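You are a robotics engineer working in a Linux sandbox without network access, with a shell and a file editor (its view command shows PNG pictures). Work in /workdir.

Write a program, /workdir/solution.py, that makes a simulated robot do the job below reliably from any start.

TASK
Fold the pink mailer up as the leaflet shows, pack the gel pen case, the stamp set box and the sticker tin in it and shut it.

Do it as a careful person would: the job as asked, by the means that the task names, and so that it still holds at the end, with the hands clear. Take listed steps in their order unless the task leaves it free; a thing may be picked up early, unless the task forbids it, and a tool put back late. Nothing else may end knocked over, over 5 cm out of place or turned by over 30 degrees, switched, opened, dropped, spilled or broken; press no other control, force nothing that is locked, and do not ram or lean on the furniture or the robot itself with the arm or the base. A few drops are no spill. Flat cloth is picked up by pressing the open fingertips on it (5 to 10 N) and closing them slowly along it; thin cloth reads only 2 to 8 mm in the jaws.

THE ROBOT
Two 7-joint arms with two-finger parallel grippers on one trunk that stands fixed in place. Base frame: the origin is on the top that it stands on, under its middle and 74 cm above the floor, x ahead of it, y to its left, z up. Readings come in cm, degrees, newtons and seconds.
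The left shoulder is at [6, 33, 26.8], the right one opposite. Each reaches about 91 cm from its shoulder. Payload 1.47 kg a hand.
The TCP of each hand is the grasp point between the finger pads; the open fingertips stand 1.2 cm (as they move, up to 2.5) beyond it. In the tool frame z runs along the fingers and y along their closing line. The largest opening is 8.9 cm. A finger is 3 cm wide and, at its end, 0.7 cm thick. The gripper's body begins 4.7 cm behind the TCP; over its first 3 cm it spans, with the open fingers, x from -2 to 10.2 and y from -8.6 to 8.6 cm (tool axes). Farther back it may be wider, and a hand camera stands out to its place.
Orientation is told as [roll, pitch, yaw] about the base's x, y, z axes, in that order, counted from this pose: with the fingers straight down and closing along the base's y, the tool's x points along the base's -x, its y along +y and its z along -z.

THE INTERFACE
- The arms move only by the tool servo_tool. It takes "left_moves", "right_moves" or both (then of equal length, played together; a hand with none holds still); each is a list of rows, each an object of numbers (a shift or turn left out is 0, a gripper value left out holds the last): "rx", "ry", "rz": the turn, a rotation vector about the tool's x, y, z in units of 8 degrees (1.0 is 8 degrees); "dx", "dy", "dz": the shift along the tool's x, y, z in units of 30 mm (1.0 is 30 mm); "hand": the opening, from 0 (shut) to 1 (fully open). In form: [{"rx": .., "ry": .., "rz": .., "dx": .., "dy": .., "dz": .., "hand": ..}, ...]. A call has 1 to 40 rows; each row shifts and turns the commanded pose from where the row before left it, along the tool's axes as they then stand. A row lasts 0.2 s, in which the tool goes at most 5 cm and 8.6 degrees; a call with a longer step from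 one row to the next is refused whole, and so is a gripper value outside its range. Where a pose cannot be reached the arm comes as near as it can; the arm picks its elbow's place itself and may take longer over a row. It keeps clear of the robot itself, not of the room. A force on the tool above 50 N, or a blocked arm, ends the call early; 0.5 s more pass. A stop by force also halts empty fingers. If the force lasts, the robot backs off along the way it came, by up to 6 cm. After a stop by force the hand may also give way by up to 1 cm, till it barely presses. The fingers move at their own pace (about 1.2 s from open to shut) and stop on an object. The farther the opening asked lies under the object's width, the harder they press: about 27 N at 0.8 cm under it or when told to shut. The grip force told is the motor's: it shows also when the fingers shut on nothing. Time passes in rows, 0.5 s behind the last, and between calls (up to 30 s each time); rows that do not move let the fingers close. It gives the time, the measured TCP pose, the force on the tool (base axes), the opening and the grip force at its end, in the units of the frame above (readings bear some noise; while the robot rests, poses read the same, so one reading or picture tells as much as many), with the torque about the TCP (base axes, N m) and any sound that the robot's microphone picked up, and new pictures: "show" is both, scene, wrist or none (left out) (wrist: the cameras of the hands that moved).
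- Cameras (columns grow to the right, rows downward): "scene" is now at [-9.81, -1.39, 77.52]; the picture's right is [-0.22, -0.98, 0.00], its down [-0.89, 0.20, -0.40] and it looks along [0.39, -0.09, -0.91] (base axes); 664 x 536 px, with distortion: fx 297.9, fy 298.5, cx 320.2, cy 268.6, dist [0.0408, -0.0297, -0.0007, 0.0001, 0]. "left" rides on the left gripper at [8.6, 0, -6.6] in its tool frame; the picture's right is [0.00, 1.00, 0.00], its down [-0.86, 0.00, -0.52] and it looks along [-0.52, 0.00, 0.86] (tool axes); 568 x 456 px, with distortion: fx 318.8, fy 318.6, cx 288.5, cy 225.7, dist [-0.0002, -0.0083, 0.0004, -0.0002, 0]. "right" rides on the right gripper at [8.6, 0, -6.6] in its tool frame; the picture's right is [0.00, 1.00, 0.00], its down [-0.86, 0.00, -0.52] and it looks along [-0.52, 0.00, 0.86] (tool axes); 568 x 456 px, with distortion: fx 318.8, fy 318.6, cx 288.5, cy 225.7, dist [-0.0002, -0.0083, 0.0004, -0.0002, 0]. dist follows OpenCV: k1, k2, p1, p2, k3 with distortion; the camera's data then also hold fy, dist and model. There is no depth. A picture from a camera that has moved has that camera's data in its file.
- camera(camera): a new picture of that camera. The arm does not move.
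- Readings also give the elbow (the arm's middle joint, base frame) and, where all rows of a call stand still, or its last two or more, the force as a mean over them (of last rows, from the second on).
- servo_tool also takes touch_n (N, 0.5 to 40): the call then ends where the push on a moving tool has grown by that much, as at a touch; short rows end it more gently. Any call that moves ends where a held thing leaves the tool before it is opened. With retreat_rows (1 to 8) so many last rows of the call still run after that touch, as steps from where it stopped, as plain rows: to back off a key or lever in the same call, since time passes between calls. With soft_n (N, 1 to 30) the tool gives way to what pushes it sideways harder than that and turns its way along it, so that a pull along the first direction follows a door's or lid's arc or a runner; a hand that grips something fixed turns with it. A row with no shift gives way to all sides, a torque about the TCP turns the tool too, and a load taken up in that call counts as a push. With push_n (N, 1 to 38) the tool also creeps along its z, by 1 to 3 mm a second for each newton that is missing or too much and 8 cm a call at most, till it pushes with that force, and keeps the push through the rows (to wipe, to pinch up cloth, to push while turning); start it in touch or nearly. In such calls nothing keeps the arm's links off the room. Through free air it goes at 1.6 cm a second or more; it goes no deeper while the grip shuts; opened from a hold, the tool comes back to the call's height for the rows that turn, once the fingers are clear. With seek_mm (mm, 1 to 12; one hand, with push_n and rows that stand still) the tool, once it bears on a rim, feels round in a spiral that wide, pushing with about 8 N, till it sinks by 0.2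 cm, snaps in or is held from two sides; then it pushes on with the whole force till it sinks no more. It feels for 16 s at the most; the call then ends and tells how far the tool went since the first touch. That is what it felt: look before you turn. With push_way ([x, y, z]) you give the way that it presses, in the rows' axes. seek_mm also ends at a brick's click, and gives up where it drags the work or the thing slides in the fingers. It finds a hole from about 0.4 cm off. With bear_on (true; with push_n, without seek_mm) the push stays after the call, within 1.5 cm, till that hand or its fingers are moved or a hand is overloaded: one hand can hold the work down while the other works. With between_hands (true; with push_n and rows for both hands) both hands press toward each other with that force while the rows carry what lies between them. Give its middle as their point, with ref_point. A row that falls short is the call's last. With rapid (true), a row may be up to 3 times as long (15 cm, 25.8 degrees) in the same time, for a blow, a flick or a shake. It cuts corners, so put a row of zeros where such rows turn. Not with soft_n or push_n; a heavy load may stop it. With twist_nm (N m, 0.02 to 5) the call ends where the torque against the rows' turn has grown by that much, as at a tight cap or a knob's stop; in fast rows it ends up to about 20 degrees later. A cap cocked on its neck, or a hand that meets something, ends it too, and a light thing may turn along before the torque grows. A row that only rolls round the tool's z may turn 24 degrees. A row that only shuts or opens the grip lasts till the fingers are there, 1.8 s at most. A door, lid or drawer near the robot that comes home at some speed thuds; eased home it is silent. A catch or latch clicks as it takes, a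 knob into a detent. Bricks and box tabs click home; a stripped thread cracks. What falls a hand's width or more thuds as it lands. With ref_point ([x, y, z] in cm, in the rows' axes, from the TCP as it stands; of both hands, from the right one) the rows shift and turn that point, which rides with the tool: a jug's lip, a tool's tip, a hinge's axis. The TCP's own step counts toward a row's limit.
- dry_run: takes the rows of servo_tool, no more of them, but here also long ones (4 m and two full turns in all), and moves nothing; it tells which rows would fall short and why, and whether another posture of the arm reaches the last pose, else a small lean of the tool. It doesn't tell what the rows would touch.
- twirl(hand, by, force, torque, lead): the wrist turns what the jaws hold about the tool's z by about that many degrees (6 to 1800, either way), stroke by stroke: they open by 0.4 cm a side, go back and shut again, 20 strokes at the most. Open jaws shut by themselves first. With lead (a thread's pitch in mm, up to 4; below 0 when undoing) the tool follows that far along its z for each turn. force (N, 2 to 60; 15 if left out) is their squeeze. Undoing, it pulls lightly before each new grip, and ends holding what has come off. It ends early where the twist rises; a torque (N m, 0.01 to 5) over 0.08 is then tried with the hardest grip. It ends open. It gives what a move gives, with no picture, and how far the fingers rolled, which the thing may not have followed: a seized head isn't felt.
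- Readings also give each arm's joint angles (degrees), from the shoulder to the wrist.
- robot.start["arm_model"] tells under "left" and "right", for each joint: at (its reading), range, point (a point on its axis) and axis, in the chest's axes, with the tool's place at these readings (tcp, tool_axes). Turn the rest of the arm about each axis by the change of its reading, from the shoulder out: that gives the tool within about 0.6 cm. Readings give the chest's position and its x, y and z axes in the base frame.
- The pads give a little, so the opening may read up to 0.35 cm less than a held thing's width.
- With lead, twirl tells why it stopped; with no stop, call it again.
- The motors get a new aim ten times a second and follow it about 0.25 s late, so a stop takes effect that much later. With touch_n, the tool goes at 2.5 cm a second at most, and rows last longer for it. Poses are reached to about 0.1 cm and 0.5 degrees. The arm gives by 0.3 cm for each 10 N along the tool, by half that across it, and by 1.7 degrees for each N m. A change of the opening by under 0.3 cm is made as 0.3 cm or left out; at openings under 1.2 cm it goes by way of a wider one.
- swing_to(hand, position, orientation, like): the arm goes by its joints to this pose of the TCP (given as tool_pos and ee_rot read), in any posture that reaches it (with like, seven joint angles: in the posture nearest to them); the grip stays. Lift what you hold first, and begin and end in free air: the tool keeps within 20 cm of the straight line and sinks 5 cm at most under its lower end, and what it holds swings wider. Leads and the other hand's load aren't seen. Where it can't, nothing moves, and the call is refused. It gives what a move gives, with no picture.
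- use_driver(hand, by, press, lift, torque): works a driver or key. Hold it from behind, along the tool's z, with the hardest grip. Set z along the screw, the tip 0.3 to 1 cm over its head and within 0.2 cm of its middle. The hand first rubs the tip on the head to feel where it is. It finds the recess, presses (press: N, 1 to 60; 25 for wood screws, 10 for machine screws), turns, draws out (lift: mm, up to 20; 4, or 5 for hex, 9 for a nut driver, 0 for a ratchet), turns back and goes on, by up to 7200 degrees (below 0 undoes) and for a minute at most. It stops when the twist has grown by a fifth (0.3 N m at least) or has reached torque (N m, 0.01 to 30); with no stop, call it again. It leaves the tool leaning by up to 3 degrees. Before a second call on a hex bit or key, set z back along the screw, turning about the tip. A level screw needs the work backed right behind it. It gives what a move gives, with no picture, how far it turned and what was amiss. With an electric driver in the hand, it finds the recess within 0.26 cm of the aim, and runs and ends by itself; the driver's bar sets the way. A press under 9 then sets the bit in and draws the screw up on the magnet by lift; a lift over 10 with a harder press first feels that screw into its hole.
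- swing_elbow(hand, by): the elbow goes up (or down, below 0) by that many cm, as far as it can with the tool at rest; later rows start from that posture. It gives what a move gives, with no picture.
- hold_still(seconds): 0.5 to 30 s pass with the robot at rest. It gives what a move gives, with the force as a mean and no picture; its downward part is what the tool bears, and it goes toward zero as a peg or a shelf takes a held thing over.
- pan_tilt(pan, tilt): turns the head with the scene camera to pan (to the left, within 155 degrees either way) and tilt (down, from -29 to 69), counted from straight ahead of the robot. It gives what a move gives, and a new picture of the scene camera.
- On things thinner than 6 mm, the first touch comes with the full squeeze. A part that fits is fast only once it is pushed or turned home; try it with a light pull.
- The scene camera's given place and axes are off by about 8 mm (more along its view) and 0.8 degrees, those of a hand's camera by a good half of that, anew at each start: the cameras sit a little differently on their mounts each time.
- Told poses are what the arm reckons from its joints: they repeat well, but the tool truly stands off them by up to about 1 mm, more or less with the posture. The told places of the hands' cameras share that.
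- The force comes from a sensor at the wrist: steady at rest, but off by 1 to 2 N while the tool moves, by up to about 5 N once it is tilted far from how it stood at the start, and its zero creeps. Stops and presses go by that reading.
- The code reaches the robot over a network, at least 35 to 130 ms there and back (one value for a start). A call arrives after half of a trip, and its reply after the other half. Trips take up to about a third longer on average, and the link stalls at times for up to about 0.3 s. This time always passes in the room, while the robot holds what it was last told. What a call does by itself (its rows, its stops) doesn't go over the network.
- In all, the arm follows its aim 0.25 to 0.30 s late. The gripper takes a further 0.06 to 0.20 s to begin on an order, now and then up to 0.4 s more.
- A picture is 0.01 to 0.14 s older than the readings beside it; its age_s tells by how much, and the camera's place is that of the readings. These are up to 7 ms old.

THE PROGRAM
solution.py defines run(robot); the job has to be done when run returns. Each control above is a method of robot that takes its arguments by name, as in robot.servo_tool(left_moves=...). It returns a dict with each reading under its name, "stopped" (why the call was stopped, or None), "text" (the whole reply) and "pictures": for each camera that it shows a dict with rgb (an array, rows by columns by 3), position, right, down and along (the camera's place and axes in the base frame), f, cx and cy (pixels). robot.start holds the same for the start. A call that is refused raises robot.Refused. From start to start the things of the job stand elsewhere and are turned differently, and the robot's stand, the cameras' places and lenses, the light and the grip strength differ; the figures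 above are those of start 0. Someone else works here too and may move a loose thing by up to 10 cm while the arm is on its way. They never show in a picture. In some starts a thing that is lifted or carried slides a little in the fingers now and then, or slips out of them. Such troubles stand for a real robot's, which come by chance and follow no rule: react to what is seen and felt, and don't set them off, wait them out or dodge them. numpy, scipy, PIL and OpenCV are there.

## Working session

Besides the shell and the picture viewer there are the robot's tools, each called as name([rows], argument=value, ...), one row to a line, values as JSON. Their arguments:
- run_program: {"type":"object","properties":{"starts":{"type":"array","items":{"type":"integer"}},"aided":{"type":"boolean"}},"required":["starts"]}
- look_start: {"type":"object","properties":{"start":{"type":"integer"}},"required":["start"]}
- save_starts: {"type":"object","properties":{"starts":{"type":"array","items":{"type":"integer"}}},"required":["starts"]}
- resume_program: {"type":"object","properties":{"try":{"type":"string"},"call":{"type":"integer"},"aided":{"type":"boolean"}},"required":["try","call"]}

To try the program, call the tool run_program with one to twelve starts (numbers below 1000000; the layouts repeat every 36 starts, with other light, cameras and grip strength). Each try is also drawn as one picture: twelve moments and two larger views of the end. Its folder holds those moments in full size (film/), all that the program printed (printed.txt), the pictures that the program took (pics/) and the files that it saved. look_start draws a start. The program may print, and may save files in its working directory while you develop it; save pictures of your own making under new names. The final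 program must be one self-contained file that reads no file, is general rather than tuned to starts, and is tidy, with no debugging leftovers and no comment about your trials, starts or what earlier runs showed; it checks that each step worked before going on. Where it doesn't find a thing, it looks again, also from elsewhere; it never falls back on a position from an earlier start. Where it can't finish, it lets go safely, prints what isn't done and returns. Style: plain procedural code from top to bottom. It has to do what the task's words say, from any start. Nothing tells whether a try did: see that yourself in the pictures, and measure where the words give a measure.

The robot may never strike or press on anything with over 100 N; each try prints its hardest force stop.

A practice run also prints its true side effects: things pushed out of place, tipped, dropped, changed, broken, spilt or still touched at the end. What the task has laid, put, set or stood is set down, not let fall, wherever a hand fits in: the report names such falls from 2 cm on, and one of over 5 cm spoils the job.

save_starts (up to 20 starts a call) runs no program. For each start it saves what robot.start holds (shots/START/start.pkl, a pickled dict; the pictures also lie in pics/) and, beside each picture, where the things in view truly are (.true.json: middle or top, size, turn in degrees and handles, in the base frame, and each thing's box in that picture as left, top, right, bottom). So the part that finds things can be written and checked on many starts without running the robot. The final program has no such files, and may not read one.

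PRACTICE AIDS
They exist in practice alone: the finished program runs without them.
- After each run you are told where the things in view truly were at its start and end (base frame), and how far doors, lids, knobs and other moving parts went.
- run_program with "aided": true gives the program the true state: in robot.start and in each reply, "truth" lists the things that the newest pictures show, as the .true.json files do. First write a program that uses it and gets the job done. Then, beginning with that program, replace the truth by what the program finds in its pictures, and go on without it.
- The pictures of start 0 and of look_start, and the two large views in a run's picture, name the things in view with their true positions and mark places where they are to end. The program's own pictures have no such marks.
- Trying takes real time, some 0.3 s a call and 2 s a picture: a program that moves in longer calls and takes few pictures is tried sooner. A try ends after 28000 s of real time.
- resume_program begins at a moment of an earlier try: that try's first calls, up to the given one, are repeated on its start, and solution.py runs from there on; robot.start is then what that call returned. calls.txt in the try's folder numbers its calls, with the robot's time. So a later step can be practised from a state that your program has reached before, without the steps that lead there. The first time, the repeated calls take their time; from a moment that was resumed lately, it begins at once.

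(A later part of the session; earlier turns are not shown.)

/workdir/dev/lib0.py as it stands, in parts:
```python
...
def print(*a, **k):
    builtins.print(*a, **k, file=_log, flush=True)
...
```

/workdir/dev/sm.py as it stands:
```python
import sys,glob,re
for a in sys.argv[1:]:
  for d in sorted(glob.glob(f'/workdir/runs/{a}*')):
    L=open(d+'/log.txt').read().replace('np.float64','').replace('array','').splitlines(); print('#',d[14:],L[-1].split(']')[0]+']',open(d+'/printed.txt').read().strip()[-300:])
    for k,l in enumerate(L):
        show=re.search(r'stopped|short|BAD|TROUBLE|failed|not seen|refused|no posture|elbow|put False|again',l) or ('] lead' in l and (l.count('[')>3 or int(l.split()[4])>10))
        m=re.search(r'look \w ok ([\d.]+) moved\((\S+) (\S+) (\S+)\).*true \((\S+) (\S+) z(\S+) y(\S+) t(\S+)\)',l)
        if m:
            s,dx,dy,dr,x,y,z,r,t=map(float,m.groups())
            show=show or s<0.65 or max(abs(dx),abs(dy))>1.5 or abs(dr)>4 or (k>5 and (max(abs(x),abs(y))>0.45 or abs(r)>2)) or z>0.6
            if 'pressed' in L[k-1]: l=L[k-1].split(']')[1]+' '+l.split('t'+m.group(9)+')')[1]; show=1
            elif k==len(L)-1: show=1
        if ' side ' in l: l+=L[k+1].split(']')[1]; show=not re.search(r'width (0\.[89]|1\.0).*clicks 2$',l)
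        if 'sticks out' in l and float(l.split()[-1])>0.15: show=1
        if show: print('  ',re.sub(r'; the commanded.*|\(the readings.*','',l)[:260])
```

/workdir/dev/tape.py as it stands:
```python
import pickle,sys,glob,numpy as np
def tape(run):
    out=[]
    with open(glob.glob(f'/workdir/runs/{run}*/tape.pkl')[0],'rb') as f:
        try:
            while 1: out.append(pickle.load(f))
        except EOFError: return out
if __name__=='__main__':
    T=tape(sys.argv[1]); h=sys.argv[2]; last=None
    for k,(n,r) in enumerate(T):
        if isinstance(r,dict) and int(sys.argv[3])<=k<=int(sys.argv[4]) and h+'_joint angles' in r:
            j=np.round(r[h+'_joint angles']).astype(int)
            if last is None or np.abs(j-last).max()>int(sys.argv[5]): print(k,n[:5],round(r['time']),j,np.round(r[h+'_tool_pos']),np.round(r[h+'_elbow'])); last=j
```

run_program(starts=[8,2,3,11,6,19], aided=true)

```text
start 8: the program ran to its end; ended at 99 s after 56 calls; force stops 1, the hardest at 50 N; side effects: none; picture: runs/060_start8/film.png
truly, at the start (base frame, cm): pink mailer middle [29.1, -21.7, 0.2], turned 73.0 degrees; gel pen case middle [24.7, 10.6, 1.4], turned 154.0 degrees; pink mailer inside top [28.8, -21.6, 0.3], turned 73.0 degrees; stamp set box middle [28.4, 18.3, 1.5], turned 154.0 degrees; sticker tin middle [32.1, 25.9, 1.4], turned 154.0 degrees; order board middle [28.4, 18.3, 0.3], turned 154.0 degrees; pink mailer right inner wall middle [35.0, -2.4, 0.2], turned to 0.0 degrees (shut 90.0, open 0.0); pink mailer right wall top middle [34.0, -5.8, 0.2], turned to 0.0 degrees (shut 90.0, open 0.0); pink mailer front wall middle [37.8, -24.4, 0.2], turned to 0.0 degrees (shut 90.0, open 0.0); pink mailer right front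 ear middle [41.1, -13.1, 0.2], turned to -0.0 degrees (shut 90.0, open 0.0); pink mailer right outer wall middle [32.9, -9.3, 0.2], turned to -0.0 degrees (shut 90.0, open 0.0); pink mailer back wall middle [20.4, -19.1, 0.2], turned to -0.0 degrees (shut 90.0, open 0.0); pink mailer right back ear middle [24.0, -7.8, 0.2], turned to 0.0 degrees (shut 90.0, open 0.0); pink mailer left front ear middle [34.3, -35.6, 0.2], turned to -0.0 degrees (shut 90.0, open 0.0); pink mailer left outer wall middle [25.4, -34.1, 0.2], turned to -0.0 degrees (shut 90.0, open 0.0); pink mailer left back ear middle [17.1, -30.4, 0.2], turned to 0.0 degrees (shut 90.0, open 0.0)
truly, at the end (base frame, cm): pink mailer middle [26.1, -15.5, 4.2], turned 81.0 degrees; gel pen case middle [20.5, 12.0, 1.4], turned 151.0 degrees; pink mailer inside top [25.7, -15.5, 4.1], turned 81.0 degrees; stamp set box middle [28.4, 18.3, 1.5], turned 154.0 degrees; sticker tin middle [32.1, 25.9, 1.4], turned 154.0 degrees; pink mailer front wall middle [31.4, -16.4, 11.3], turned to 24.7 degrees (shut 90.0, open 0.0); pink mailer left front ear middle [29.5, -28.1, 11.2], turned to -0.0 degrees (shut 90.0, open 0.0); pink mailer right front ear middle [33.3, -4.8, 11.2], turned to 0.0 degrees (shut 90.0, open 0.0); pink mailer left outer wall middle [24.0, -28.3, 4.2], turned to -0.1 degrees (shut 90.0, open 0.0); pink mailer left wall top middle [23.4, -31.9, 4.2], turned to 0.0 degrees (shut 90.0, open 0.0); pink mailer back wall middle [18.7, -14.3, 0.2], turned to 43.0 degrees (shut 90.0, open 0.0); pink mailer right outer wall middle [28.2, -2.7, 4.3], turned to 0.9 degrees (shut 90.0, open 0.0); pink mailer left inner wall middle [22.8, -35.5, 4.2], turned to -0.0 degrees (shut 90.0, open 0.0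); pink mailer left back ear middle [16.9, -25.9, 0.2], turned to 1.3 degrees (shut 90.0, open 0.0); pink mailer right inner wall middle [29.4, 4.5, 4.4], turned to -0.7 degrees (shut 90.0, open 0.0); pink mailer right wall top middle [28.8, 0.9, 4.4], turned to -0.5 degrees (shut 90.0, open 0.0)
truly, parts that move: pink mailer right inner wall turns from 90 (shut) to 0 (open) degrees: 0 at the start, -0.7 to 0 on the way, -0.7 at the end; pink mailer right wall top turns from 90 (shut) to 0 (open) degrees: 0 at the start, -1.6 to 0 on the way, -0.5 at the end; pink mailer front wall turns from 90 (shut) to 0 (open) degrees: 0 at the start, -3.5 to 89.7 on the way, 24.7 at the end; pink mailer right front ear turns from 90 (shut) to 0 (open) degrees: -0 at the start, -0 to -0 on the way, 0 at the end; pink mailer right outer wall turns from 90 (shut) to 0 (open) degrees: -0 at the start, -6.6 to 0.9 on the way, 0.9 at the end; pink mailer back wall turns from 90 (shut) to 0 (open) degrees: -0 at the start, -0 to 99.8 on the way, 43 at the end; pink mailer right back ear turns from 90 (shut) to 0 (open) degrees: 0 at the start, 0 to 0.2 on the way, 0.2 at the end; pink mailer left front ear turns from 90 (shut) to 0 (open) degrees: -0 at the start, -0 to -0 on the way, -0 at the end
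Not done: folding the mailer, packing it, shutting it; the right hand could not go its way.

start 2: the program ran to its end; ended at 223 s after 132 calls; force stops 0; side effects: none; picture: runs/060_start2/film.png
truly, at the start (base frame, cm): pink mailer middle [29.5, -10.8, 0.2], turned 125.0 degrees; gel pen case middle [21.9, 25.5, 1.4], turned 91.0 degrees; pink mailer inside top [29.2, -11.0, 0.3], turned 125.0 degrees; stamp set box middle [30.4, 25.7, 1.5], turned 91.0 degrees; sticker tin middle [38.9, 25.8, 1.4], turned 91.0 degrees; pink mailer left front ear middle [43.7, -15.3, 0.2], turned to -0.0 degrees (shut 90.0, open 0.0); pink mailer front wall middle [37.0, -5.6, 0.2], turned to 0.0 degrees (shut 90.0, open 0.0); pink mailer left outer wall middle [37.0, -21.4, 0.2], turned to -0.0 degrees (shut 90.0, open 0.0); pink mailer left wall top middle [39.1, -24.4, 0.2], turned to 0.0 degrees (shut 90.0, open 0.0); pink mailer left inner wall middle [41.2, -27.4, 0.2], turned to 0.0 degrees (shut 90.0, open 0.0); order board middle [30.4, 25.7, 0.3], turned 91.0 degrees; pink mailer right front ear middle [30.1, 4.0, 0.2], turned to -0.0 degrees (shut 90.0, open 0.0); burnisher middle [41.5, 54.0, 1.2], turned 94.0 degrees; pink mailer left back ear middle [29.0, -25.6, 0.2], turned to 0.0 degrees (shut 90.0, open 0.0); pink mailer back wall middle [22.1, -16.1, 0.2], turned to -0.0 degrees (shut 90.0, open 0.0); pink mailer right outer wall middle [22.1, -0.2, 0.2], turned to -0.0 degrees (shut 90.0, open 0.0)
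truly, at the end (base frame, cm): pink mailer middle [28.7, -12.1, 0.2], turned 119.0 degrees; gel pen case middle [21.9, 25.5, 1.4], turned 91.0 degrees; pink mailer inside top [28.3, -12.3, 0.3], turned 119.0 degrees; stamp set box middle [30.4, 25.7, 1.5], turned 91.0 degrees; sticker tin middle [38.9, 25.8, 1.4], turned 91.0 degrees; pink mailer front wall middle [36.6, -7.6, 0.2], turned to 0.1 degrees (shut 90.0, open 0.0); pink mailer left front ear middle [42.3, -18.0, 0.2], turned to 0.0 degrees (shut 90.0, open 0.0); pink mailer back wall middle [20.7, -16.5, 0.2], turned to 0.0 degrees (shut 90.0, open 0.0); pink mailer right outer wall middle [22.3, -0.8, 0.2], turned to 0.0 degrees (shut 90.0, open 0.0); pink mailer right back ear middle [15.1, -6.2, 0.2], turned to 0.0 degrees (shut 90.0, open 0.0); pink mailer left outer wall middle [35.0, -23.4, 0.2], turned to 0.1 degrees (shut 90.0, open 0.0); pink mailer right wall top middle [20.5, 2.4, 0.2], turned to -0.0 degrees (shut 90.0, open 0.0); pink mailer right front ear middle [30.7, 2.6, 0.2], turned to 0.0 degrees (shut 90.0, open 0.0); pink mailer left wall top middle [36.9, -26.6, 0.2], turned to -0.0 degrees (shut 90.0, open 0.0); pink mailer right inner wall middle [18.8, 5.6, 0.2], turned to -0.0 degrees (shut 90.0, open 0.0); pink mailer lid middle [13.0, -20.9, 0.2], turned to -0.0 degrees (shut 90.0, open 0.0)
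truly, parts that move: pink mailer left front ear turns from 90 (shut) to 0 (open) degrees: -0 at the start, -0 to -0 on the way, 0 at the end; pink mailer front wall turns from 90 (shut) to 0 (open) degrees: 0 at the start, 0 to 1.3 on the way, 0.1 at the end; pink mailer left outer wall turns from 90 (shut) to 0 (open) degrees: -0 at the start, -0 to 0.3 on the way, 0.1 at the end; pink mailer left wall top turns from 90 (shut) to 0 (open) degrees: 0 at the start, 0 to 0 on the way, -0 at the end; pink mailer left inner wall turns from 90 (shut) to 0 (open) degrees: 0 at the start, 0 to 0 on the way, -0 at the end; pink mailer right front ear turns from 90 (shut) to 0 (open) degrees: -0 at the start, -0 to -0 on the way, 0 at the end; pink mailer left back ear turns from 90 (shut) to 0 (open) degrees: 0 at the start, 0 to 0 on the way, 0 at the end; pink mailer back wall turns from 90 (shut) to 0 (open) degrees: -0 at the start, -0 to 0.1 on the way, 0 at the end
Not done: folding the mailer, packing it, shutting it; the front wall could not be raised.

start 3: the program ran to its end; ended at 223 s after 114 calls; force stops 0; side effects: none; picture: runs/060_start3/film.png
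truly, at the start (base frame, cm): pink mailer middle [67.9, -43.8, 0.2], turned 106.0 degrees; gel pen case middle [46.7, -25.8, 1.4], turned 169.0 degrees; pink mailer inside top [67.5, -44.0, 0.3], turned 106.0 degrees; stamp set box middle [48.3, -17.5, 1.5], turned 169.0 degrees; sticker tin middle [50.0, -9.1, 1.4], turned 169.0 degrees; pink mailer lid middle [50.6, -48.8, 0.2], turned to -0.0 degrees (shut 90.0, open 0.0); pink mailer tuck flap middle [42.3, -51.2, 0.2], turned to -0.0 degrees (shut 90.0, open 0.0); pink mailer right lid wing middle [47.5, -38.3, 0.2], turned to 0.0 degrees (shut 90.0, open 0.0); pink mailer back wall middle [59.2, -46.4, 0.2], turned to -0.0 degrees (shut 90.0, open 0.0); pink mailer left lid wing middle [53.6, -59.3, 0.2], turned to 0.0 degrees (shut 90.0, open 0.0); pink mailer right back ear middle [56.0, -35.0, 0.2], turned to 0.0 degrees (shut 90.0, open 0.0); mailer leaflet middle [30.8, -66.5, 13.3], turned 136.0 degrees; order board middle [48.3, -17.5, 0.3], turned 169.0 degrees; pink mailer left back ear middle [62.6, -57.7, 0.2], turned to 0.0 degrees (shut 90.0, open 0.0); pink mailer right outer wall middle [64.3, -31.4, 0.2], turned to -0.0 degrees (shut 90.0, open 0.0); pink mailer right inner wall middle [62.3, -24.4, 0.2], turned to 0.0 degrees (shut 90.0, open 0.0)
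truly, at the end (base frame, cm): pink mailer middle [65.9, -45.9, 0.2], turned 141.0 degrees; gel pen case middle [42.8, -23.7, 1.4], turned 158.0 degrees; pink mailer inside top [65.7, -46.2, 0.3], turned 141.0 degrees; stamp set box middle [45.8, -15.8, 1.5], turned 158.0 degrees; sticker tin middle [49.0, -7.8, 1.4], turned 157.0 degrees; pink mailer right outer wall middle [55.9, -37.7, 0.2], turned to 0.0 degrees (shut 90.0, open 0.0); pink mailer front wall middle [71.7, -38.9, 0.2], turned to 0.2 degrees (shut 90.0, open 0.0); pink mailer right wall top middle [53.1, -35.3, 0.2], turned to 0.1 degrees (shut 90.0, open 0.0); pink mailer right back ear middle [51.1, -45.3, 0.2], turned to 0.0 degrees (shut 90.0, open 0.0); pink mailer right inner wall middle [50.3, -33.0, 0.2], turned to 0.1 degrees (shut 90.0, open 0.0); pink mailer right front ear middle [62.5, -31.5, 0.2], turned to 0.2 degrees (shut 90.0, open 0.0); pink mailer left front ear middle [80.7, -46.5, 0.2], turned to 0.1 degrees (shut 90.0, open 0.0); pink mailer back wall middle [60.1, -52.9, 0.2], turned to -0.0 degrees (shut 90.0, open 0.0); pink mailer left outer wall middle [75.9, -54.1, 0.2], turned to 0.0 degrees (shut 90.0, open 0.0); pink mailer right lid wing middle [46.0, -52.9, 0.2], turned to 0.3 degrees (shut 90.0, open 0.0); pink mailer left wall top middle [78.8, -56.5, 0.2], turned to 0.0 degrees (shut 90.0, open 0.0)
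truly, parts that move: pink mailer lid turns from 90 (shut) to 0 (open) degrees: -0 at the start, -0 to -0 on the way, 0 at the end; pink mailer tuck flap turns from 90 (shut) to 0 (open) degrees: -0 at the start, -0 to -0 on the way, -0 at the end; pink mailer right lid wing turns from 90 (shut) to 0 (open) degrees: 0 at the start, 0 to 0.3 on the way, 0.3 at the end; pink mailer back wall turns from 90 (shut) to 0 (open) degrees: -0 at the start, -0 to -0 on the way, -0 at the end; pink mailer left lid wing turns from 90 (shut) to 0 (open) degrees: 0 at the start, 0 to 0 on the way, 0 at the end; pink mailer right back ear turns from 90 (shut) to 0 (open) degrees: 0 at the start, 0 to 0.1 on the way, 0 at the end; pink mailer left back ear turns from 90 (shut) to 0 (open) degrees: 0 at the start, 0 to 0.4 on the way, 0.4 at the end; pink mailer right outer wall turns from 90 (shut) to 0 (open) degrees: -0 at the start, -0 to 0.2 on the way, 0 at the end
Not done: folding the mailer, packing it, shutting it; the left hand could not get to its place.

start 11: the program ran to its end; ended at 182 s after 90 calls; force stops 0; side effects: order board was pushed out of place; picture: runs/060_start11/film.png
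truly, at the start (base frame, cm): pink mailer middle [17.5, -16.4, 0.2], turned 45.0 degrees; gel pen case middle [42.1, 3.7, 1.4], turned 155.0 degrees; pink mailer inside top [17.2, -16.1, 0.3], turned 45.0 degrees; stamp set box middle [45.7, 11.4, 1.5], turned 155.0 degrees; sticker tin middle [49.2, 19.1, 1.4], turned 155.0 degrees; order board middle [45.7, 11.4, 0.3], turned 155.0 degrees; pink mailer right front ear middle [32.2, -14.4, 0.2], turned to -0.0 degrees (shut 90.0, open 0.0); pink mailer front wall middle [23.9, -22.9, 0.2], turned to 0.0 degrees (shut 90.0, open 0.0); pink mailer right inner wall middle [31.9, -2.1, 0.2], turned to 0.0 degrees (shut 90.0, open 0.0); pink mailer right outer wall middle [26.7, -7.3, 0.2], turned to -0.0 degrees (shut 90.0, open 0.0); pink mailer right wall top middle [29.3, -4.7, 0.2], turned to 0.0 degrees (shut 90.0, open 0.0); pink mailer right back ear middle [19.5, -1.7, 0.2], turned to 0.0 degrees (shut 90.0, open 0.0); pink mailer left front ear middle [15.5, -31.1, 0.2], turned to -0.0 degrees (shut 90.0, open 0.0); pink mailer right lid wing middle [12.5, 4.1, 0.2], turned to 0.0 degrees (shut 90.0, open 0.0); pink mailer left outer wall middle [8.3, -25.6, 0.2], turned to -0.0 degrees (shut 90.0, open 0.0); pink mailer back wall middle [11.1, -10.0, 0.2], turned to -0.0 degrees (shut 90.0, open 0.0)
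truly, at the end (base frame, cm): pink mailer middle [25.5, -9.4, 0.2], turned 68.0 degrees; gel pen case middle [45.9, 10.4, 1.4], turned 143.0 degrees; pink mailer inside top [25.1, -9.2, 0.3], turned 68.0 degrees; stamp set box middle [50.9, 17.1, 1.5], turned 143.0 degrees; sticker tin middle [55.9, 23.9, 1.4], turned 143.0 degrees; pink mailer left wall top middle [19.4, -24.8, 0.2], turned to 0.0 degrees (shut 90.0, open 0.0); pink mailer left inner wall middle [18.0, -28.2, 0.2], turned to 0.0 degrees (shut 90.0, open 0.0); pink mailer right wall top middle [31.6, 6.1, 0.2], turned to -0.0 degrees (shut 90.0, open 0.0); pink mailer right inner wall middle [33.0, 9.5, 0.2], turned to -0.0 degrees (shut 90.0, open 0.0); pink mailer right front ear middle [38.2, -1.7, 0.2], turned to 0.3 degrees (shut 90.0, open 0.0); pink mailer left front ear middle [29.5, -23.6, 0.2], turned to 0.3 degrees (shut 90.0, open 0.0); pink mailer left outer wall middle [20.7, -21.4, 0.2], turned to 0.0 degrees (shut 90.0, open 0.0); pink mailer right outer wall middle [30.3, 2.7, 0.2], turned to 0.0 degrees (shut 90.0, open 0.0); pink mailer left back ear middle [12.8, -17.0, 0.2], turned to 0.4 degrees (shut 90.0, open 0.0); pink mailer right back ear middle [21.5, 4.9, 0.2], turned to 0.3 degrees (shut 90.0, open 0.0); order board middle [51.3, 17.4, 0.3], turned 142.0 degrees
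truly, parts that move: pink mailer right front ear turns from 90 (shut) to 0 (open) degrees: -0 at the start, -0 to 0.3 on the way, 0.3 at the end; pink mailer front wall turns from 90 (shut) to 0 (open) degrees: 0 at the start, 0 to 0.2 on the way, 0.2 at the end; pink mailer right inner wall turns from 90 (shut) to 0 (open) degrees: 0 at the start, 0 to 0 on the way, -0 at the end; pink mailer right outer wall turns from 90 (shut) to 0 (open) degrees: -0 at the start, -0 to 0.1 on the way, 0 at the end; pink mailer right wall top turns from 90 (shut) to 0 (open) degrees: 0 at the start, 0 to 0.2 on the way, -0 at the end; pink mailer right back ear turns from 90 (shut) to 0 (open) degrees: 0 at the start, 0 to 0.3 on the way, 0.3 at the end; pink mailer left front ear turns from 90 (shut) to 0 (open) degrees: -0 at the start, -0 to 0.3 on the way, 0.3 at the end; pink mailer right lid wing turns from 90 (shut) to 0 (open) degrees: 0 at the start, 0 to 0.2 on the way, 0.2 at the end
Not done: folding the mailer, packing it, shutting it; the blank is not to be seen well enough.

start 6: the program ran to its end; ended at 197 s after 96 calls; force stops 0; side effects: none; picture: runs/060_start6/film.png
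truly, at the start (base frame, cm): pink mailer middle [20.2, 9.0, 0.2], turned 130.0 degrees; gel pen case middle [14.5, 64.4, 1.4], turned 11.0 degrees; pink mailer inside top [19.9, 8.7, 0.3], turned 130.0 degrees; stamp set box middle [16.1, 56.1, 1.5], turned 11.0 degrees; sticker tin middle [17.8, 47.7, 1.4], turned 11.0 degrees; order board middle [16.1, 56.1, 0.3], turned 11.0 degrees; pink mailer left front ear middle [34.7, 5.8, 0.2], turned to -0.0 degrees (shut 90.0, open 0.0); caddy middle [16.5, 93.0, 1.8], turned 90.0 degrees; pink mailer left inner wall middle [33.3, -6.5, 0.2], turned to 0.0 degrees (shut 90.0, open 0.0); pink mailer left wall top middle [31.0, -3.7, 0.2], turned to 0.0 degrees (shut 90.0, open 0.0); pink mailer left outer wall middle [28.6, -0.9, 0.2], turned to -0.0 degrees (shut 90.0, open 0.0); pink mailer front wall middle [27.2, 14.9, 0.2], turned to 0.0 degrees (shut 90.0, open 0.0); burnisher middle [31.5, 89.0, 1.2], turned 94.0 degrees; pink mailer left back ear middle [21.0, -5.8, 0.2], turned to 0.0 degrees (shut 90.0, open 0.0)
truly, at the end (base frame, cm): pink mailer middle [31.9, 19.3, 2.1], turned 108.0 degrees; gel pen case middle [14.5, 64.4, 1.4], turned 11.0 degrees; pink mailer inside top [31.4, 19.1, 2.1], turned 108.0 degrees; pink mailer left front ear middle [38.6, 11.5, 8.0], turned to 84.6 degrees (shut 90.0, open 0.0); pink mailer left outer wall middle [35.8, 6.9, 2.1], turned to 0.0 degrees (shut 90.0, open 0.0); pink mailer left wall top middle [36.9, 3.4, 2.1], turned to -0.0 degrees (shut 90.0, open 0.0); pink mailer front wall middle [38.1, 21.2, 7.2], turned to 50.0 degrees (shut 90.0, open 0.0); pink mailer left inner wall middle [38.0, -0.1, 2.1], turned to -0.0 degrees (shut 90.0, open 0.0);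 pink mailer left back ear middle [26.3, 8.1, 2.7], turned to 95.1 degrees (shut 90.0, open 0.0); pink mailer right front ear middle [34.5, 32.5, 7.1], turned to 0.0 degrees (shut 90.0, open 0.0); pink mailer back wall middle [23.5, 16.6, 0.2], turned to 19.9 degrees (shut 90.0, open 0.0); pink mailer left lid wing middle [18.3, 3.5, 0.2], turned to 0.4 degrees (shut 90.0, open 0.0); pink mailer right outer wall middle [27.9, 31.6, 2.2], turned to 0.6 degrees (shut 90.0, open 0.0); pink mailer lid middle [15.0, 13.9, 0.2], turned to -0.2 degrees (shut 90.0, open 0.0); pink mailer right back ear middle [20.1, 27.9, 0.2], turned to 0.1 degrees (shut 90.0, open 0.0); pink mailer right lid wing middle [11.7, 24.4, 0.2], turned to 0.4 degrees (shut 90.0, open 0.0)
truly, parts that move: pink mailer left front ear turns from 90 (shut) to 0 (open) degrees: -0 at the start, -0 to 149 on the way, 84.6 at the end; pink mailer left inner wall turns from 90 (shut) to 0 (open) degrees: 0 at the start, 0 to 0 on the way, -0 at the end; pink mailer left wall top turns from 90 (shut) to 0 (open) degrees: 0 at the start, 0 to 0 on the way, -0 at the end; pink mailer left outer wall turns from 90 (shut) to 0 (open) degrees: -0 at the start, -1.6 to 0.9 on the way, 0 at the end; pink mailer front wall turns from 90 (shut) to 0 (open) degrees: 0 at the start, -41.6 to 89.7 on the way, 50 at the end; pink mailer left back ear turns from 90 (shut) to 0 (open) degrees: 0 at the start, 0 to 167.4 on the way, 95.1 at the end; pink mailer back wall turns from 90 (shut) to 0 (open) degrees: -0 at the start, -0 to 136.9 on the way, 19.9 at the end; pink mailer right outer wall turns from 90 (shut) to 0 (open) degrees: -0 at the start, -3.4 to 0.7 on the way, 0.6 at the end
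Not done: folding the mailer, packing it, shutting it; the right hand could not go its way.

start 19: the program ran to its end; ended at 70 s after 39 calls; force stops 1, the hardest at 50 N; side effects: none; picture: runs/060_start19/film.png
truly, at the start (base frame, cm): pink mailer middle [43.7, -56.6, 0.2], turned 87.0 degrees; gel pen case middle [34.6, -27.1, 1.4], turned -117.0 degrees; pink mailer inside top [43.3, -56.6, 0.3], turned 87.0 degrees; stamp set box middle [27.0, -23.3, 1.5], turned -117.0 degrees; sticker tin middle [19.5, -19.4, 1.4], turned -117.0 degrees; burnisher middle [51.5, 9.0, 1.2], turned 94.0 degrees; caddy middle [36.5, 13.0, 1.8], turned 90.0 degrees; pink mailer back wall middle [34.6, -56.2, 0.2], turned to -0.0 degrees (shut 90.0, open 0.0); pink mailer right back ear middle [35.3, -44.4, 0.2], turned to 0.0 degrees (shut 90.0, open 0.0); pink mailer right outer wall middle [44.3, -43.7, 0.2], turned to -0.0 degrees (shut 90.0, open 0.0); pink mailer lid middle [25.6, -55.8, 0.2], turned to -0.0 degrees (shut 90.0, open 0.0); pink mailer front wall middle [52.7, -57.0, 0.2], turned to 0.0 degrees (shut 90.0, open 0.0); pink mailer right wall top middle [44.4, -40.0, 0.2], turned to 0.0 degrees (shut 90.0, open 0.0); pink mailer right lid wing middle [26.1, -44.8, 0.2], turned to 0.0 degrees (shut 90.0, open 0.0); pink mailer left back ear middle [34.2, -68.0, 0.2], turned to 0.0 degrees (shut 90.0, open 0.0); pink mailer right front ear middle [53.2, -45.2, 0.2], turned to -0.0 degrees (shut 90.0, open 0.0)
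truly, at the end (base frame, cm): pink mailer middle [47.4, -51.7, 0.2], turned 95.0 degrees; gel pen case middle [34.6, -27.1, 1.4], turned -117.0 degrees; pink mailer inside top [47.0, -51.7, 0.3], turned 95.0 degrees; stamp set box middle [27.0, -23.3, 1.5], turned -117.0 degrees; sticker tin middle [19.5, -19.4, 1.4], turned -117.0 degrees; pink mailer front wall middle [56.5, -50.9, 0.2], turned to 0.2 degrees (shut 90.0, open 0.0); pink mailer left front ear middle [57.4, -62.7, 0.2], turned to 0.0 degrees (shut 90.0, open 0.0); pink mailer right front ear middle [55.4, -39.2, 0.2], turned to 0.0 degrees (shut 90.0, open 0.0); pink mailer left outer wall middle [48.5, -64.6, 0.2], turned to 0.3 degrees (shut 90.0, open 0.0); pink mailer right outer wall middle [46.3, -38.8, 0.2], turned to 0.0 degrees (shut 90.0, open 0.0); pink mailer left wall top middle [48.9, -68.3, 0.2], turned to -0.0 degrees (shut 90.0, open 0.0); pink mailer back wall middle [38.4, -52.5, 0.2], turned to 0.0 degrees (shut 90.0, open 0.0); pink mailer right wall top middle [46.0, -35.1, 0.2], turned to -0.0 degrees (shut 90.0, open 0.0); pink mailer left inner wall middle [49.2, -71.9, 0.2], turned to -0.0 degrees (shut 90.0, open 0.0); pink mailer left back ear middle [39.5, -64.2, 0.2], turned to 0.0 degrees (shut 90.0, open 0.0); pink mailer right back ear middle [37.5, -40.7, 0.2], turned to 0.0 degrees (shut 90.0, open 0.0)
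truly, parts that move: pink mailer back wall turns from 90 (shut) to 0 (open) degrees: -0 at the start, -0 to -0 on the way, 0 at the end; pink mailer right back ear turns from 90 (shut) to 0 (open) degrees: 0 at the start, 0 to 0 on the way, 0 at the end; pink mailer right outer wall turns from 90 (shut) to 0 (open) degrees: -0 at the start, -0 to -0 on the way, 0 at the end; pink mailer lid turns from 90 (shut) to 0 (open) degrees: -0 at the start, -0 to -0 on the way, -0 at the end; pink mailer front wall turns from 90 (shut) to 0 (open) degrees: 0 at the start, 0 to 0.2 on the way, 0.2 at the end; pink mailer right wall top turns from 90 (shut) to 0 (open) degrees: 0 at the start, 0 to 0 on the way, -0 at the end; pink mailer right lid wing turns from 90 (shut) to 0 (open) degrees: 0 at the start, 0 to 0 on the way, 0 at the end; pink mailer left back ear turns from 90 (shut) to 0 (open) degrees: 0 at the start, 0 to 0 on the way, 0 at the end
Not done: folding the mailer, packing it, shutting it; the mailer is not to be seen as it should be.
```

```bash
cd /workdir/dev; python3 sm.py 060
```

```text
# 060_start11 [180s c88] Not done: folding the mailer, packing it, shutting it; the blank is not to be seen well enough.
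   [18s c9] lead left 265 [([ 17., -16., -45.]), ([25., -7.,  3.])] ((1.7), (0.5))
   [38s c15] stopped: stopped in row 14 (right hand): the held thing left the tool
   [44s c18] elbow lifted right [ 84. -32. -27. 145. -15.  65.  39.]
   [47s c20] look r ok 0.70 moved(0.8 -2.7 -27) | true (0.1 -0.4 z0.2 y-0 t0)
   [47s c20] lead right 71 [([ 22., -13., -36.]), ([25., -7., 12.])] ((7.3), (0.3))
   [52s c21] elbow lifted right [ -3. -66. -11. 163.  15.  82.  -1.]
   [55s c23] look r ok 0.64 moved(-0.0 -0.0 0) | true (0.1 -0.4 z0.2 y-0 t0)
   [63s c28] stopped: stopped in row 4 (right hand): the held thing left the tool
   [72s c32] look r ok 0.74 moved(0.2 -1.6 -30) | true (0.2 -0.4 z0.2 y-1 t0)
   [72s c32] lead right 48 [([ 22., -12., -30.]), ([27., -6., 18.])] ((2.3), (0.3))
   [85s c38] stopped: stopped in row 3 (right hand): the held thing left the tool
   [96s c42] look r ok 0.76 moved(-0.5 -2.1 -35) | true (0.2 -0.5 z0.2 y-0 t0)
   [96s c42] lead right 37 [([ 24., -11., -29.]), ([28., -6., 19.])] ((5.1), (0.2))
   [103s c44] look r ok 0.58 moved(0.1 -0.0 0) | true (0.1 -0.4 z0.2 y-0 t0)
   [113s c48] stopped: stopped in row 20 (right hand): the held thing left the tool
   [120s c52] look r ok 0.73 moved(-0.1 -2.4 -33) | true (0.2 -0.6 z0.2 y-0 t0)
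   [120s c52] lead right 12 [([ 25., -10., -26.]), ([28., -4., 22.])] ((7.2), (0.4))
   [124s c53] elbow lifted right [-167.   39.  167.  150.   18.   70.  -11.]
   [127s c55] look r ok 0.59 moved(0.1 -0.0 0) | true (0.1 -0.5 z0.2 y-0 t0)
   [139s c61] stopped: stopped in row 3 (right hand): the held thing left the tool
   [143s c64] look r ok 0.71 moved(-0.0 -1.7 -31) | true (0.3 -0.6 z0.2 y-1 t0)
   [154s c70] look l BAD 0.47 moved(0.0 0.0 -0) | true (-0.0 -0.1 z0.2 y-0 t0)
   [158s c72] look l BAD 0.37 moved(0.0 0.0 -0) | true (-0.0 -0.1 z0.2 y-0 t0)
   [166s c78] look l BAD 0.47 moved(0.0 0.0 0) | true (-0.0 -0.1 z0.2 y-0 t0)
   [169s c80] look l BAD 0.37 moved(0.0 0.0 0) | true (-0.0 -0.1 z0.2 y-0 t0)
   [176s c86] look l BAD 0.48 moved(0.0 0.0 0) | true (-0.0 -0.1 z0.2 y-0 t0)
   [180s c88] look l BAD 0.36 moved(0.0 0.0 0) | true (-0.0 -0.1 z0.2 y-0 t0)
   [180s c88] TROUBLE the blank is not to be seen well enough
# 060_start19 [68s c37] Not done: folding the mailer, packing it, shutting it; the mailer is not to be seen as it should be.
   [18s c9] lead right 182 [([ 43., -58.,  -3.]), ([ 46., -49.,   3.])] ((1.0), (26.3))
   [27s c11] look r BAD 0.30 moved(0.0 0.0 -0) | true (0.3 1.4 z0.2 y-0 t0)
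   [35s c16] stopped: stopped in row 3 (right hand): the held thing left the tool
   [38s c18] stopped: stopped in row 3 (right hand): the held thing left the tool
   [44s c21] look r BAD 0.44 moved(0.0 0.0 -0) | true (0.9 -1.8 z0.2 y4 t0)
   [45s c23] look r ok 0.57 moved(0.8 -1.5 4) | true (0.1 -0.3 z0.2 y-0 t0)
   [45s c23] lead right 55 [([ 46., -52.,   3.]), ([ 49., -47.,   9.])] ((0.6), (33.9))
   [51s c25] look r BAD 0.29 moved(0.0 0.0 -0) | true (0.1 -0.3 z0.2 y-0 t0)
   [58s c30] stopped: stopped in row 4 (right hand): the force on the tool passed its limit at 50 N 
   [63s c33] look r BAD 0.49 moved(0.0 0.0 0) | true (-2.4 -3.9 z0.2 y-4 t0)
   [66s c35] look r BAD 0.49 moved(0.0 0.0 0) | true (-2.4 -3.9 z0.2 y-4 t0)
   [68s c37] look r BAD 0.46 moved(0.0 0.0 0) | true (-2.4 -3.9 z0.2 y-4 t0)
   [68s c37] TROUBLE the mailer is not to be seen as it should be
# 060_start2 [220s c130] Not done: folding the mailer, packing it, shutting it; the front wall could not be raised.
   [29s c13] look r ok 0.62 moved(-0.7 0.4 0) | true (0.3 0.1 z0.2 y-0 t0)
   [46s c21] elbow lifted left [ 43. -54.  12. 164.  15.  45.  79.]
   [220s c130] TROUBLE the front wall could not be raised
# 060_start3 [219s c112] Not done: folding the mailer, packing it, shutting it; the left hand could not get to its place.
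   [18s c9] lead right 840 [([ 68., -44.,  15.]), ([ 68., -48.,  63.])] ((5.3), (152.6))
   [27s c11] look r ok 0.57 moved(0.2 -0.2 -0) | true (-0.5 0.2 z0.2 y1 t0)
   [37s c17] stopped: stopped in row 13 (right hand): the held thing left the tool
   [45s c21] look r ok 0.91 moved(1.4 3.9 -31) | true (-0.8 -0.5 z0.2 y0 t0)
   [45s c21] lead right 1044 [([ 68., -46.,  21.]), ([ 67., -46.,  69.])] ((3.2), (141.7))
   [64s c31] stopped: stopped in row 3 (right hand): the held thing left the tool
   [69s c34] look r ok 0.81 moved(0.6 2.1 -32) | true (-0.5 -0.6 z0.2 y1 t0)
   [69s c34] lead right 1108 [([ 69., -47.,  24.]), ([ 69., -48.,  64.])] ((3.2), (151.8))
   [84s c43] stopped: stopped in row 3 (right hand): the held thing left the tool
   [89s c45] stopped: stopped in row 3 (right hand): the held thing left the tool
   [94s c48] look r ok 0.86 moved(-0.2 1.9 -26) | true (-0.6 -0.5 z0.2 y1 t0)
   [94s c48] lead right 1233 [([ 69., -48.,  28.]), ([ 65., -45.,  74.])] ((2.9), (153.2))
   [110s c56] stopped: stopped in row 5 (right hand): the held thing left the tool
   [115s c58] stopped: stopped in row 3 (right hand): the held thing left the tool
   [120s c61] look r ok 0.75 moved(1.0 -0.5 -33) | true (-0.6 -0.4 z0.2 y1 t0)
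   [120s c61] lead right 1131 [([ 69., -47.,  31.]), ([ 66., -46.,  71.])] ((3.1), (163.4))
   [135s c69] stopped: stopped in row 11 (right hand): the held thing left the tool
   [142s c73] look r ok 0.73 moved(0.5 1.0 -28) | true (-0.5 -0.3 z0.2 y1 t0)
   [142s c73] lead right 1082 [([ 68., -47.,  36.]), ([ 64., -44.,  76.])] ((3.0), (157.8))
   [158s c81] stopped: stopped in row 14 (right hand): the held thing left the tool
   [161s c83] stopped: stopped in row 3 (right hand): the held thing left the tool
   [166s c86] look r ok 0.80 moved(-0.3 -0.7 -28) | true (-0.5 -0.1 z0.2 y1 t0)
   [166s c86] lead right 979 [([ 67., -46.,  42.]), ([ 63., -44.,  80.])] ((6.1), (149.5))
   [182s c95] stopped: stopped in row 9 (right hand): the held thing left the tool
   [186s c97] stopped: stopped in row 3 (right hand): the held thing left the tool
   [191s c100] look r ok 0.88 moved(1.4 -0.1 -22) | true (-0.8 -0.3 z0.2 y1 t0)
   [207s c106] look r ok 0.94 moved(0.5 -0.1 -0) | true (-0.7 -0.1 z0.2 y1 t0)
   [210s c108] look l ok 0.95 moved(0.0 0.5 1) | true (-0.7 -0.6 z0.2 y0 t0)
   [214s c110] look l ok 0.95 moved(-1.1 0.1 -0) | true (0.4 -0.6 z0.2 y1 t0)
   [219s c112] short: left 4.0 [ 52.8  92.3  -8.3  23.3 -26.7  -9.1 133.6] ['left hand out of reach, approached as far as the arm can: row 7 (row 7: the arm is stretched; short by 2.6 cm and 7.0 degrees)', "left joints allow a turn about the tool's z of: [310.0, 
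   [219s c112] no posture left [ 56.94776861 -41.33772688   9.20985805]
   [219s c112] TROUBLE the left hand could not get to its place
# 060_start6 [197s c96] Not done: folding the mailer, packing it, shutting it; the right hand could not go its way.
   [17s c9] lead right 160 [([20.,  9., 40.]), ([30.,  7.,  4.])] ((1.0), (0.1))
   [26s c11] look l BAD 0.41 moved(0.0 0.0 -0) | true (0.5 0.1 z0.2 y-0 t0)
   [36s c16] stopped: stopped in row 2 (left hand): the held thing left the tool
   [40s c19] look l BAD 0.40 moved(0.0 0.0 -0) | true (-1.4 1.8 z0.2 y21 t0)
   [43s c20] elbow lifted left [-172.   54.  170.  160.   17.   70.    6.]
   [44s c22] look l ok 0.71 moved(-1.7 1.3 20) | true (0.4 0.3 z0.2 y0 t0)
   [44s c22] lead left 37 [([26.,  8., 31.]), ([30.,  8.,  7.])] ((0.5), (0.2))
   [50s c24] look l BAD 0.38 moved(0.0 0.0 0) | true (0.4 0.3 z0.2 y0 t0)
   [63s c31] look l ok 0.50 moved(-0.8 0.2 13) | true (0.0 0.6 z0.2 y0 t0)
   [71s c35] look l ok 0.55 moved(0.2 1.3 2) | true (-0.2 -0.7 z0.2 y-2 t0)
   [74s c37] look l BAD 0.47 moved(0.0 0.0 -0) | true (-0.2 -0.7 z0.2 y-2 t0)
   [78s c39] look r ok 0.52 moved(-1.0 -0.2 -1) | true (0.7 -0.5 z0.2 y-0 t0)
   [82s c41] look r ok 0.78 moved(1.3 0.3 0) | true (-0.5 -0.8 z0.2 y-0 t0)
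   [84s c42] elbow lifted left [-175.   81.  166.  169.    8.   80.   28.]
   [163s c81] elbow lifted right [-76. -64.  74. 116. -95. -94. 176.]
   [164s c83] look r ok 0.71 moved(1.9 -2.5 25) back=18 | true (-0.2 -0.1 z0.2 y0 t0) front=84 back=20
   [192s c93] short: right 10.1 [ -96.2  -73.5   94.7   70.3 -104.4  -94.8  175.5] ['right hand out of reach, approached as far as the arm can: row 6 (row 6: joint 6, 7 at its end (1 is at the shoulder); short by 1.8 cm and 3.0 degrees)', "right joints allow a tu
   [192s c93] TROUBLE the right hand could not go its way
   [197s c96] short: right 8.9 [ -95.9  -71.    95.3   70.3 -106.6  -94.8  175.3] ['right hand out of reach, approached as far as the arm can: row 1 (row 1: joint 6, 7 at its end (1 is at the shoulder); short by 1.0 cm and 0.0 degrees)', "right joints allow a tur
# 060_start8 [95s c53] Not done: folding the mailer, packing it, shutting it; the right hand could not go its way.
   [95s c53] stopped: stopped in row 6 (right hand): the force on the tool passed its limit at 50 N 
   [95s c53] TROUBLE the right hand could not go its way
```

```bash
cd /workdir/dev; cat ../runs/060_start8/log.txt | tail -7 | cut -c1-200; sed -n 6,14p ../runs/060_start2/log.txt | cut -c1-200; cat > fz.py <<'E'
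from tape import *
T=tape(sys.argv[1])
for k in range(int(sys.argv[2]),int(sys.argv[3])+1):
    r=T[k][1]
    if isinstance(r,dict) and 'left_tool_pos' in r: print(k,T[k][0][:3],*[f"{h[0]}{np.round(r[h+'_tool_pos'],2)} F{np.round(r[h+'_wrist_force']).astype(int)} w{r[h+'_gripper_width']:.1f}"+(f" {np.round(r[h+'_joint angles']).astype(int)}" if h in sys.argv[4:] else '') for h in('left','right')])
E
python3 fz.py 060_start2 20 42 | sed 's/  */ /g'; python3 fz.py 060_start8 46 54 left right| sed 's/  */ /g'
```

```text
[47s c22] look r ok 0.96 moved(-0.0 0.0 0) | true (-0.1 -0.1 z0.2 y-0 t0)
[52s c28] look r ok 0.96 moved(0.1 -0.1 -0) | true (-0.0 -0.1 z0.2 y-0 t0)
[68s c39] plan tuck 7 [array([ 40., -16.,  -5.])] (np.float64(0.9), np.float64(0.0))
[76s c41] == raise_back right
[79s c44] look l ok 0.93 moved(0.1 -0.2 -0) | true (-0.1 -0.1 z0.2 y0 t0)
[95s c53] stopped: stopped in row 6 (right hand): the force on the tool passed its limit at 50 N (the readings are from after the stop); the commanded pose is now the measured one
[95s c53] TROUBLE the right hand could not go its way
[40s c19] look l ok 0.95 moved(0.5 0.4 0) | true (-0.6 0.1 z0.2 y-1 t0)
[40s c19] calibrated 4 0.95 {'left': array([-0.1,  0.2, -0. , -0.6, -0. ,  0.3]), 'right': array([ 0.1, -0.3, -0.7, -0.3,  0.1, -0.2])}
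[40s c19] == raise_front right
[46s c21] elbow lifted left [ 43. -54.  12. 164.  15.  45.  79.]
[48s c23] look r ok 0.97 moved(-0.0 -0.1 0) | true (-0.1 0.1 z0.2 y-0 t0)
[53s c28] look r ok 0.96 moved(-0.0 -0.0 0) | true (0.0 0.1 z0.2 y-0 t0)
[71s c40] == drag
[71s c40] lead right 0 [array([ 30., -11.,  35.])] None
[80s c44] look r ok 0.95 moved(-0.3 -0.1 -2) | true (-0.0 0.1 z0.2 y0 t0)
20 ser l[24.27 6.97 24.16] F[0 0 0] w0.0 r[39.8 -9.62 14.44] F[0 0 0] w8.8
21 swi l[24.27 7. 24.16] F[0 0 0] w0.0 r[39.83 -9.65 14.48] F[0 0 0] w8.8
22 ser l[23.77 -8.43 10.67] F[1 0 0] w0.0 r[39.83 -9.65 14.48] F[0 0 0] w8.8
24 ser l[23.91 -8.53 3.07] F[1 0 0] w0.0 r[39.83 -9.64 14.48] F[0 0 0] w8.8
25 ser l[23.83 -8.53 2.43] F[1 1 2] w0.0 r[39.82 -9.65 14.47] F[0 0 0] w8.8
26 ser l[23.81 -8.51 2.3 ] F[-1 5 15] w0.0 r[39.82 -9.65 14.48] F[0 0 0] w8.8
27 ser l[23.81 -8.51 2.28] F[-3 8 26] w0.0 r[39.82 -9.65 14.48] F[0 0 0] w8.8
29 ser l[23.82 -8.52 2.28] F[-3 8 26] w0.0 r[38.91 -9.2 1.7 ] F[0 0 0] w8.8
30 ser l[23.82 -8.53 2.28] F[-3 8 26] w0.0 r[38.88 -9.22 1.56] F[0 0 0] w8.8
31 ser l[23.82 -8.53 2.28] F[-3 8 25] w0.0 r[38.9 -9.2 1.52] F[-1 0 2] w8.8
32 ser l[23.82 -8.53 2.28] F[-3 8 25] w0.0 r[38.98 -9.15 1.47] F[0 0 3] w8.9
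33 ser l[23.77 -8.68 2.28] F[-4 6 25] w0.0 r[38.34 -9.85 1.64] F[9 3 0] w8.9
34 ser l[23.7 -8.76 2.27] F[-4 5 24] w0.0 r[ 36.32 -10.99 5.42] F[0 0 0] w8.8
35 ser l[23.71 -8.77 2.27] F[-4 5 24] w0.0 r[ 34.47 -12.66 5.34] F[0 0 0] w8.8
36 ser l[23.71 -8.77 2.27] F[-4 4 24] w0.0 r[ 38.09 -10.54 5.17] F[0 0 0] w0.0
37 ser l[23.71 -8.78 2.27] F[-3 4 24] w0.0 r[ 38.11 -10.53 5.19] F[0 0 0] w0.0
38 ser l[23.75 -8.57 12.62] F[0 0 0] w0.0 r[ 38.11 -10.53 5.18] F[0 0 0] w0.0
39 ser l[23.76 -8.57 12.6 ] F[1 0 0] w0.0 r[ 38.1 -10.53 5.18] F[0 0 0] w4.0
40 ser l[23.76 -8.57 12.6 ] F[1 0 0] w0.0 r[ 38.1 -10.58 14.19] F[0 0 0] w4.0
41 ser l[23.76 -8.57 12.6 ] F[1 0 0] w0.0 r[ 44.98 -22.17 24.15] F[0 0 0] w0.0
42 ser l[24.18 7.33 24.12] F[1 0 0] w0.0 r[ 44.97 -22.15 24.13] F[0 0 0] w0.0
46 ser l[29.51 -9.66 3.41] F[ 0 -1 1] w0.0 [-70 -35 131 150 -17 -35 42] r[ 45.1 -20.83 5.43] F[0 0 2] w0.3 [-21 7 34 144 22 27 88]
47 ser l[29.57 -9.72 3.14] F[-1 2 9] w0.0 [-71 -36 132 150 -17 -36 43] r[ 45.11 -20.84 5.43] F[0 0 2] w0.3 [-21 7 34 144 22 27 88]
48 ser l[29.57 -9.72 3.13] F[-3 4 13] w0.0 [-71 -36 132 150 -17 -36 43] r[ 45.12 -20.84 5.42] F[0 0 3] w0.3 [-21 7 34 144 22 27 88]
49 ser l[29.58 -9.72 3.12] F[-3 5 16] w0.0 [-71 -36 132 150 -17 -36 43] r[ 45.12 -20.84 5.42] F[ 0 -1 3] w0.3 [-21 7 34 144 23 27 88]
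50 ser l[29.36 -9.8 3.12] F[-7 5 15] w0.0 [-68 -38 131 150 -14 -37 42] r[ 30.68 -19.73 16.72] F[11 -7 5] w0.3 [ -8 -53 30 167 43 58 86]
51 ser l[26.86 5.59 22.98] F[ 1 -1 0] w0.0 [ 63 -54 -16 174 -34 21 25] r[ 30.36 -19.48 16.64] F[ 2 -1 5] w0.3 [ -8 -52 30 166 43 59 85]
52 ser l[45.81 5.52 26.24] F[ 0 -1 0] w0.0 [ 92 -12 -63 122 15 54 16] r[ 30.35 -19.47 16.64] F[2 0 5] w0.3 [ -8 -52 30 166 43 59 85]
53 ser l[45.82 5.52 26.2 ] F[ 0 -1 0] w0.0 [ 92 -12 -63 122 15 54 16] r[ 26.1 -18.78 15.99] F[ 1 -1 3] w0.3 [ 3 -66 27 174 43 62 93]
54 ser l[45.82 5.52 26.2 ] F[ 0 -1 0] w0.0 [ 92 -12 -63 122 15 54 16] r[ 26.08 -18.79 16.03] F[0 0 0] w1.8 [ 3 -66 27 174 42 63 93]
```

```bash
cd /workdir/dev; python3 fz.py 055_start2 21 38 | sed 's/  */ /g'; python3 fz.py 055_start8 46 53 left right| sed 's/  */ /g'
```

```text
21 ser l[23.7 -8.33 10.61] F[ 0 1 -1] w0.0 r[39.81 -9.67 14.4 ] F[0 0 0] w8.8
23 ser l[23.78 -8.51 3.03] F[1 0 0] w0.0 r[39.81 -9.67 14.4 ] F[0 0 0] w8.8
24 ser l[23.8 -8.51 2.49] F[0 1 4] w0.0 r[39.81 -9.67 14.4 ] F[0 0 0] w8.8
25 ser l[23.82 -8.55 2.37] F[-3 4 13] w0.0 r[39.81 -9.68 14.45] F[0 0 0] w8.8
26 ser l[23.82 -8.56 2.34] F[-6 6 22] w0.0 r[39.81 -9.68 14.45] F[0 0 0] w8.8
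27 ser l[23.83 -8.56 2.34] F[-7 6 24] w0.0 r[39.8 -9.68 14.45] F[0 0 0] w8.8
29 ser l[23.84 -8.57 2.34] F[-6 6 24] w0.0 r[38.83 -9.26 1.68] F[0 0 0] w8.8
30 ser l[23.84 -8.57 2.34] F[-6 6 24] w0.0 r[38.86 -9.3 1.54] F[0 0 0] w8.8
31 ser l[23.85 -8.58 2.34] F[-6 6 24] w0.0 r[38.89 -9.27 1.5 ] F[0 0 2] w8.8
32 ser l[23.85 -8.58 2.34] F[-6 6 24] w0.0 r[38.98 -9.22 1.44] F[0 0 3] w8.9
33 ser l[23.85 -8.58 2.34] F[-6 6 24] w0.0 r[39. -9.19 1.41] F[0 0 3] w8.9
34 ser l[23.83 -8.64 2.32] F[-5 5 24] w0.0 r[38.45 -9.83 1.51] F[10 3 0] w8.9
35 ser l[23.76 -8.7 2.35] F[-6 4 24] w0.0 r[ 36.29 -11.09 5.38] F[0 0 0] w8.8
36 ser l[23.77 -8.77 2.33] F[-5 3 23] w0.0 r[ 34.68 -12.67 5.45] F[2 3 0] w8.9
37 ser l[23.81 -8.77 2.33] F[-4 2 23] w0.0 r[ 37.91 -10.68 5.27] F[-5 -2 6] w0.3
38 ser l[23.84 -8.77 2.34] F[-4 2 23] w0.0 r[ 37.9 -10.67 5.28] F[-5 -1 6] w0.3
46 ser l[29.51 -9.75 3.39] F[ 0 -1 0] w0.0 [-69 -36 130 150 -17 -35 44] r[ 45.18 -20.82 5.42] F[0 0 1] w0.3 [-21 7 34 144 23 27 88]
47 ser l[29.54 -9.75 3.14] F[-2 2 10] w0.0 [-69 -36 130 150 -17 -36 44] r[ 45.22 -20.84 5.43] F[1 0 1] w0.3 [-21 7 34 144 23 27 87]
48 ser l[29.56 -9.78 3.12] F[-3 3 14] w0.0 [-70 -36 131 150 -17 -36 44] r[ 45.23 -20.85 5.42] F[ 1 -2 1] w0.3 [-21 7 34 144 23 27 87]
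49 ser l[29.33 -9.85 3.1 ] F[-8 4 14] w0.0 [-67 -38 130 150 -15 -37 43] r[ 30.64 -19.74 16.69] F[11 -8 5] w0.3 [ -8 -53 30 167 43 58 86]
50 ser l[26.84 5.54 22.98] F[ 1 -1 0] w0.0 [ 63 -54 -16 174 -35 22 27] r[ 30.41 -19.44 16.79] F[1 1 9] w0.3 [ -8 -53 30 166 43 59 86]
51 ser l[45.74 5.55 26.18] F[ 0 -1 0] w0.0 [ 94 -13 -64 123 13 54 17] r[ 30.41 -19.44 16.79] F[1 1 9] w0.3 [ -8 -53 30 166 43 59 86]
52 ser l[45.71 5.58 26.16] F[ 0 -1 0] w0.0 [ 94 -14 -64 123 13 53 17] r[ 24.79 -19.07 13.23] F[0 0 8] w0.3 [ 6 -66 29 178 45 60 95]
53 hol l[45.71 5.58 26.16] F[ 1 -1 0] w0.0 [ 94 -14 -64 123 13 53 17] r[ 24.78 -19.07 13.22] F[0 0 8] w0.3 [ 6 -66 29 178 45 60 94]
```

```bash
cd /workdir; python3 - <<'E'
import cv2,glob,numpy as np
rows=[]
for s in (3,11,19,6):
    f=sorted(glob.glob(f'runs/060_start{s}/film/*.png'))
    rows.append(np.hstack([cv2.imread(f[k])[:,72:568] for k in (0,5,11)]))
cv2.imwrite('v/a.png',np.vstack(rows))
E
```

```text
(no output)
```

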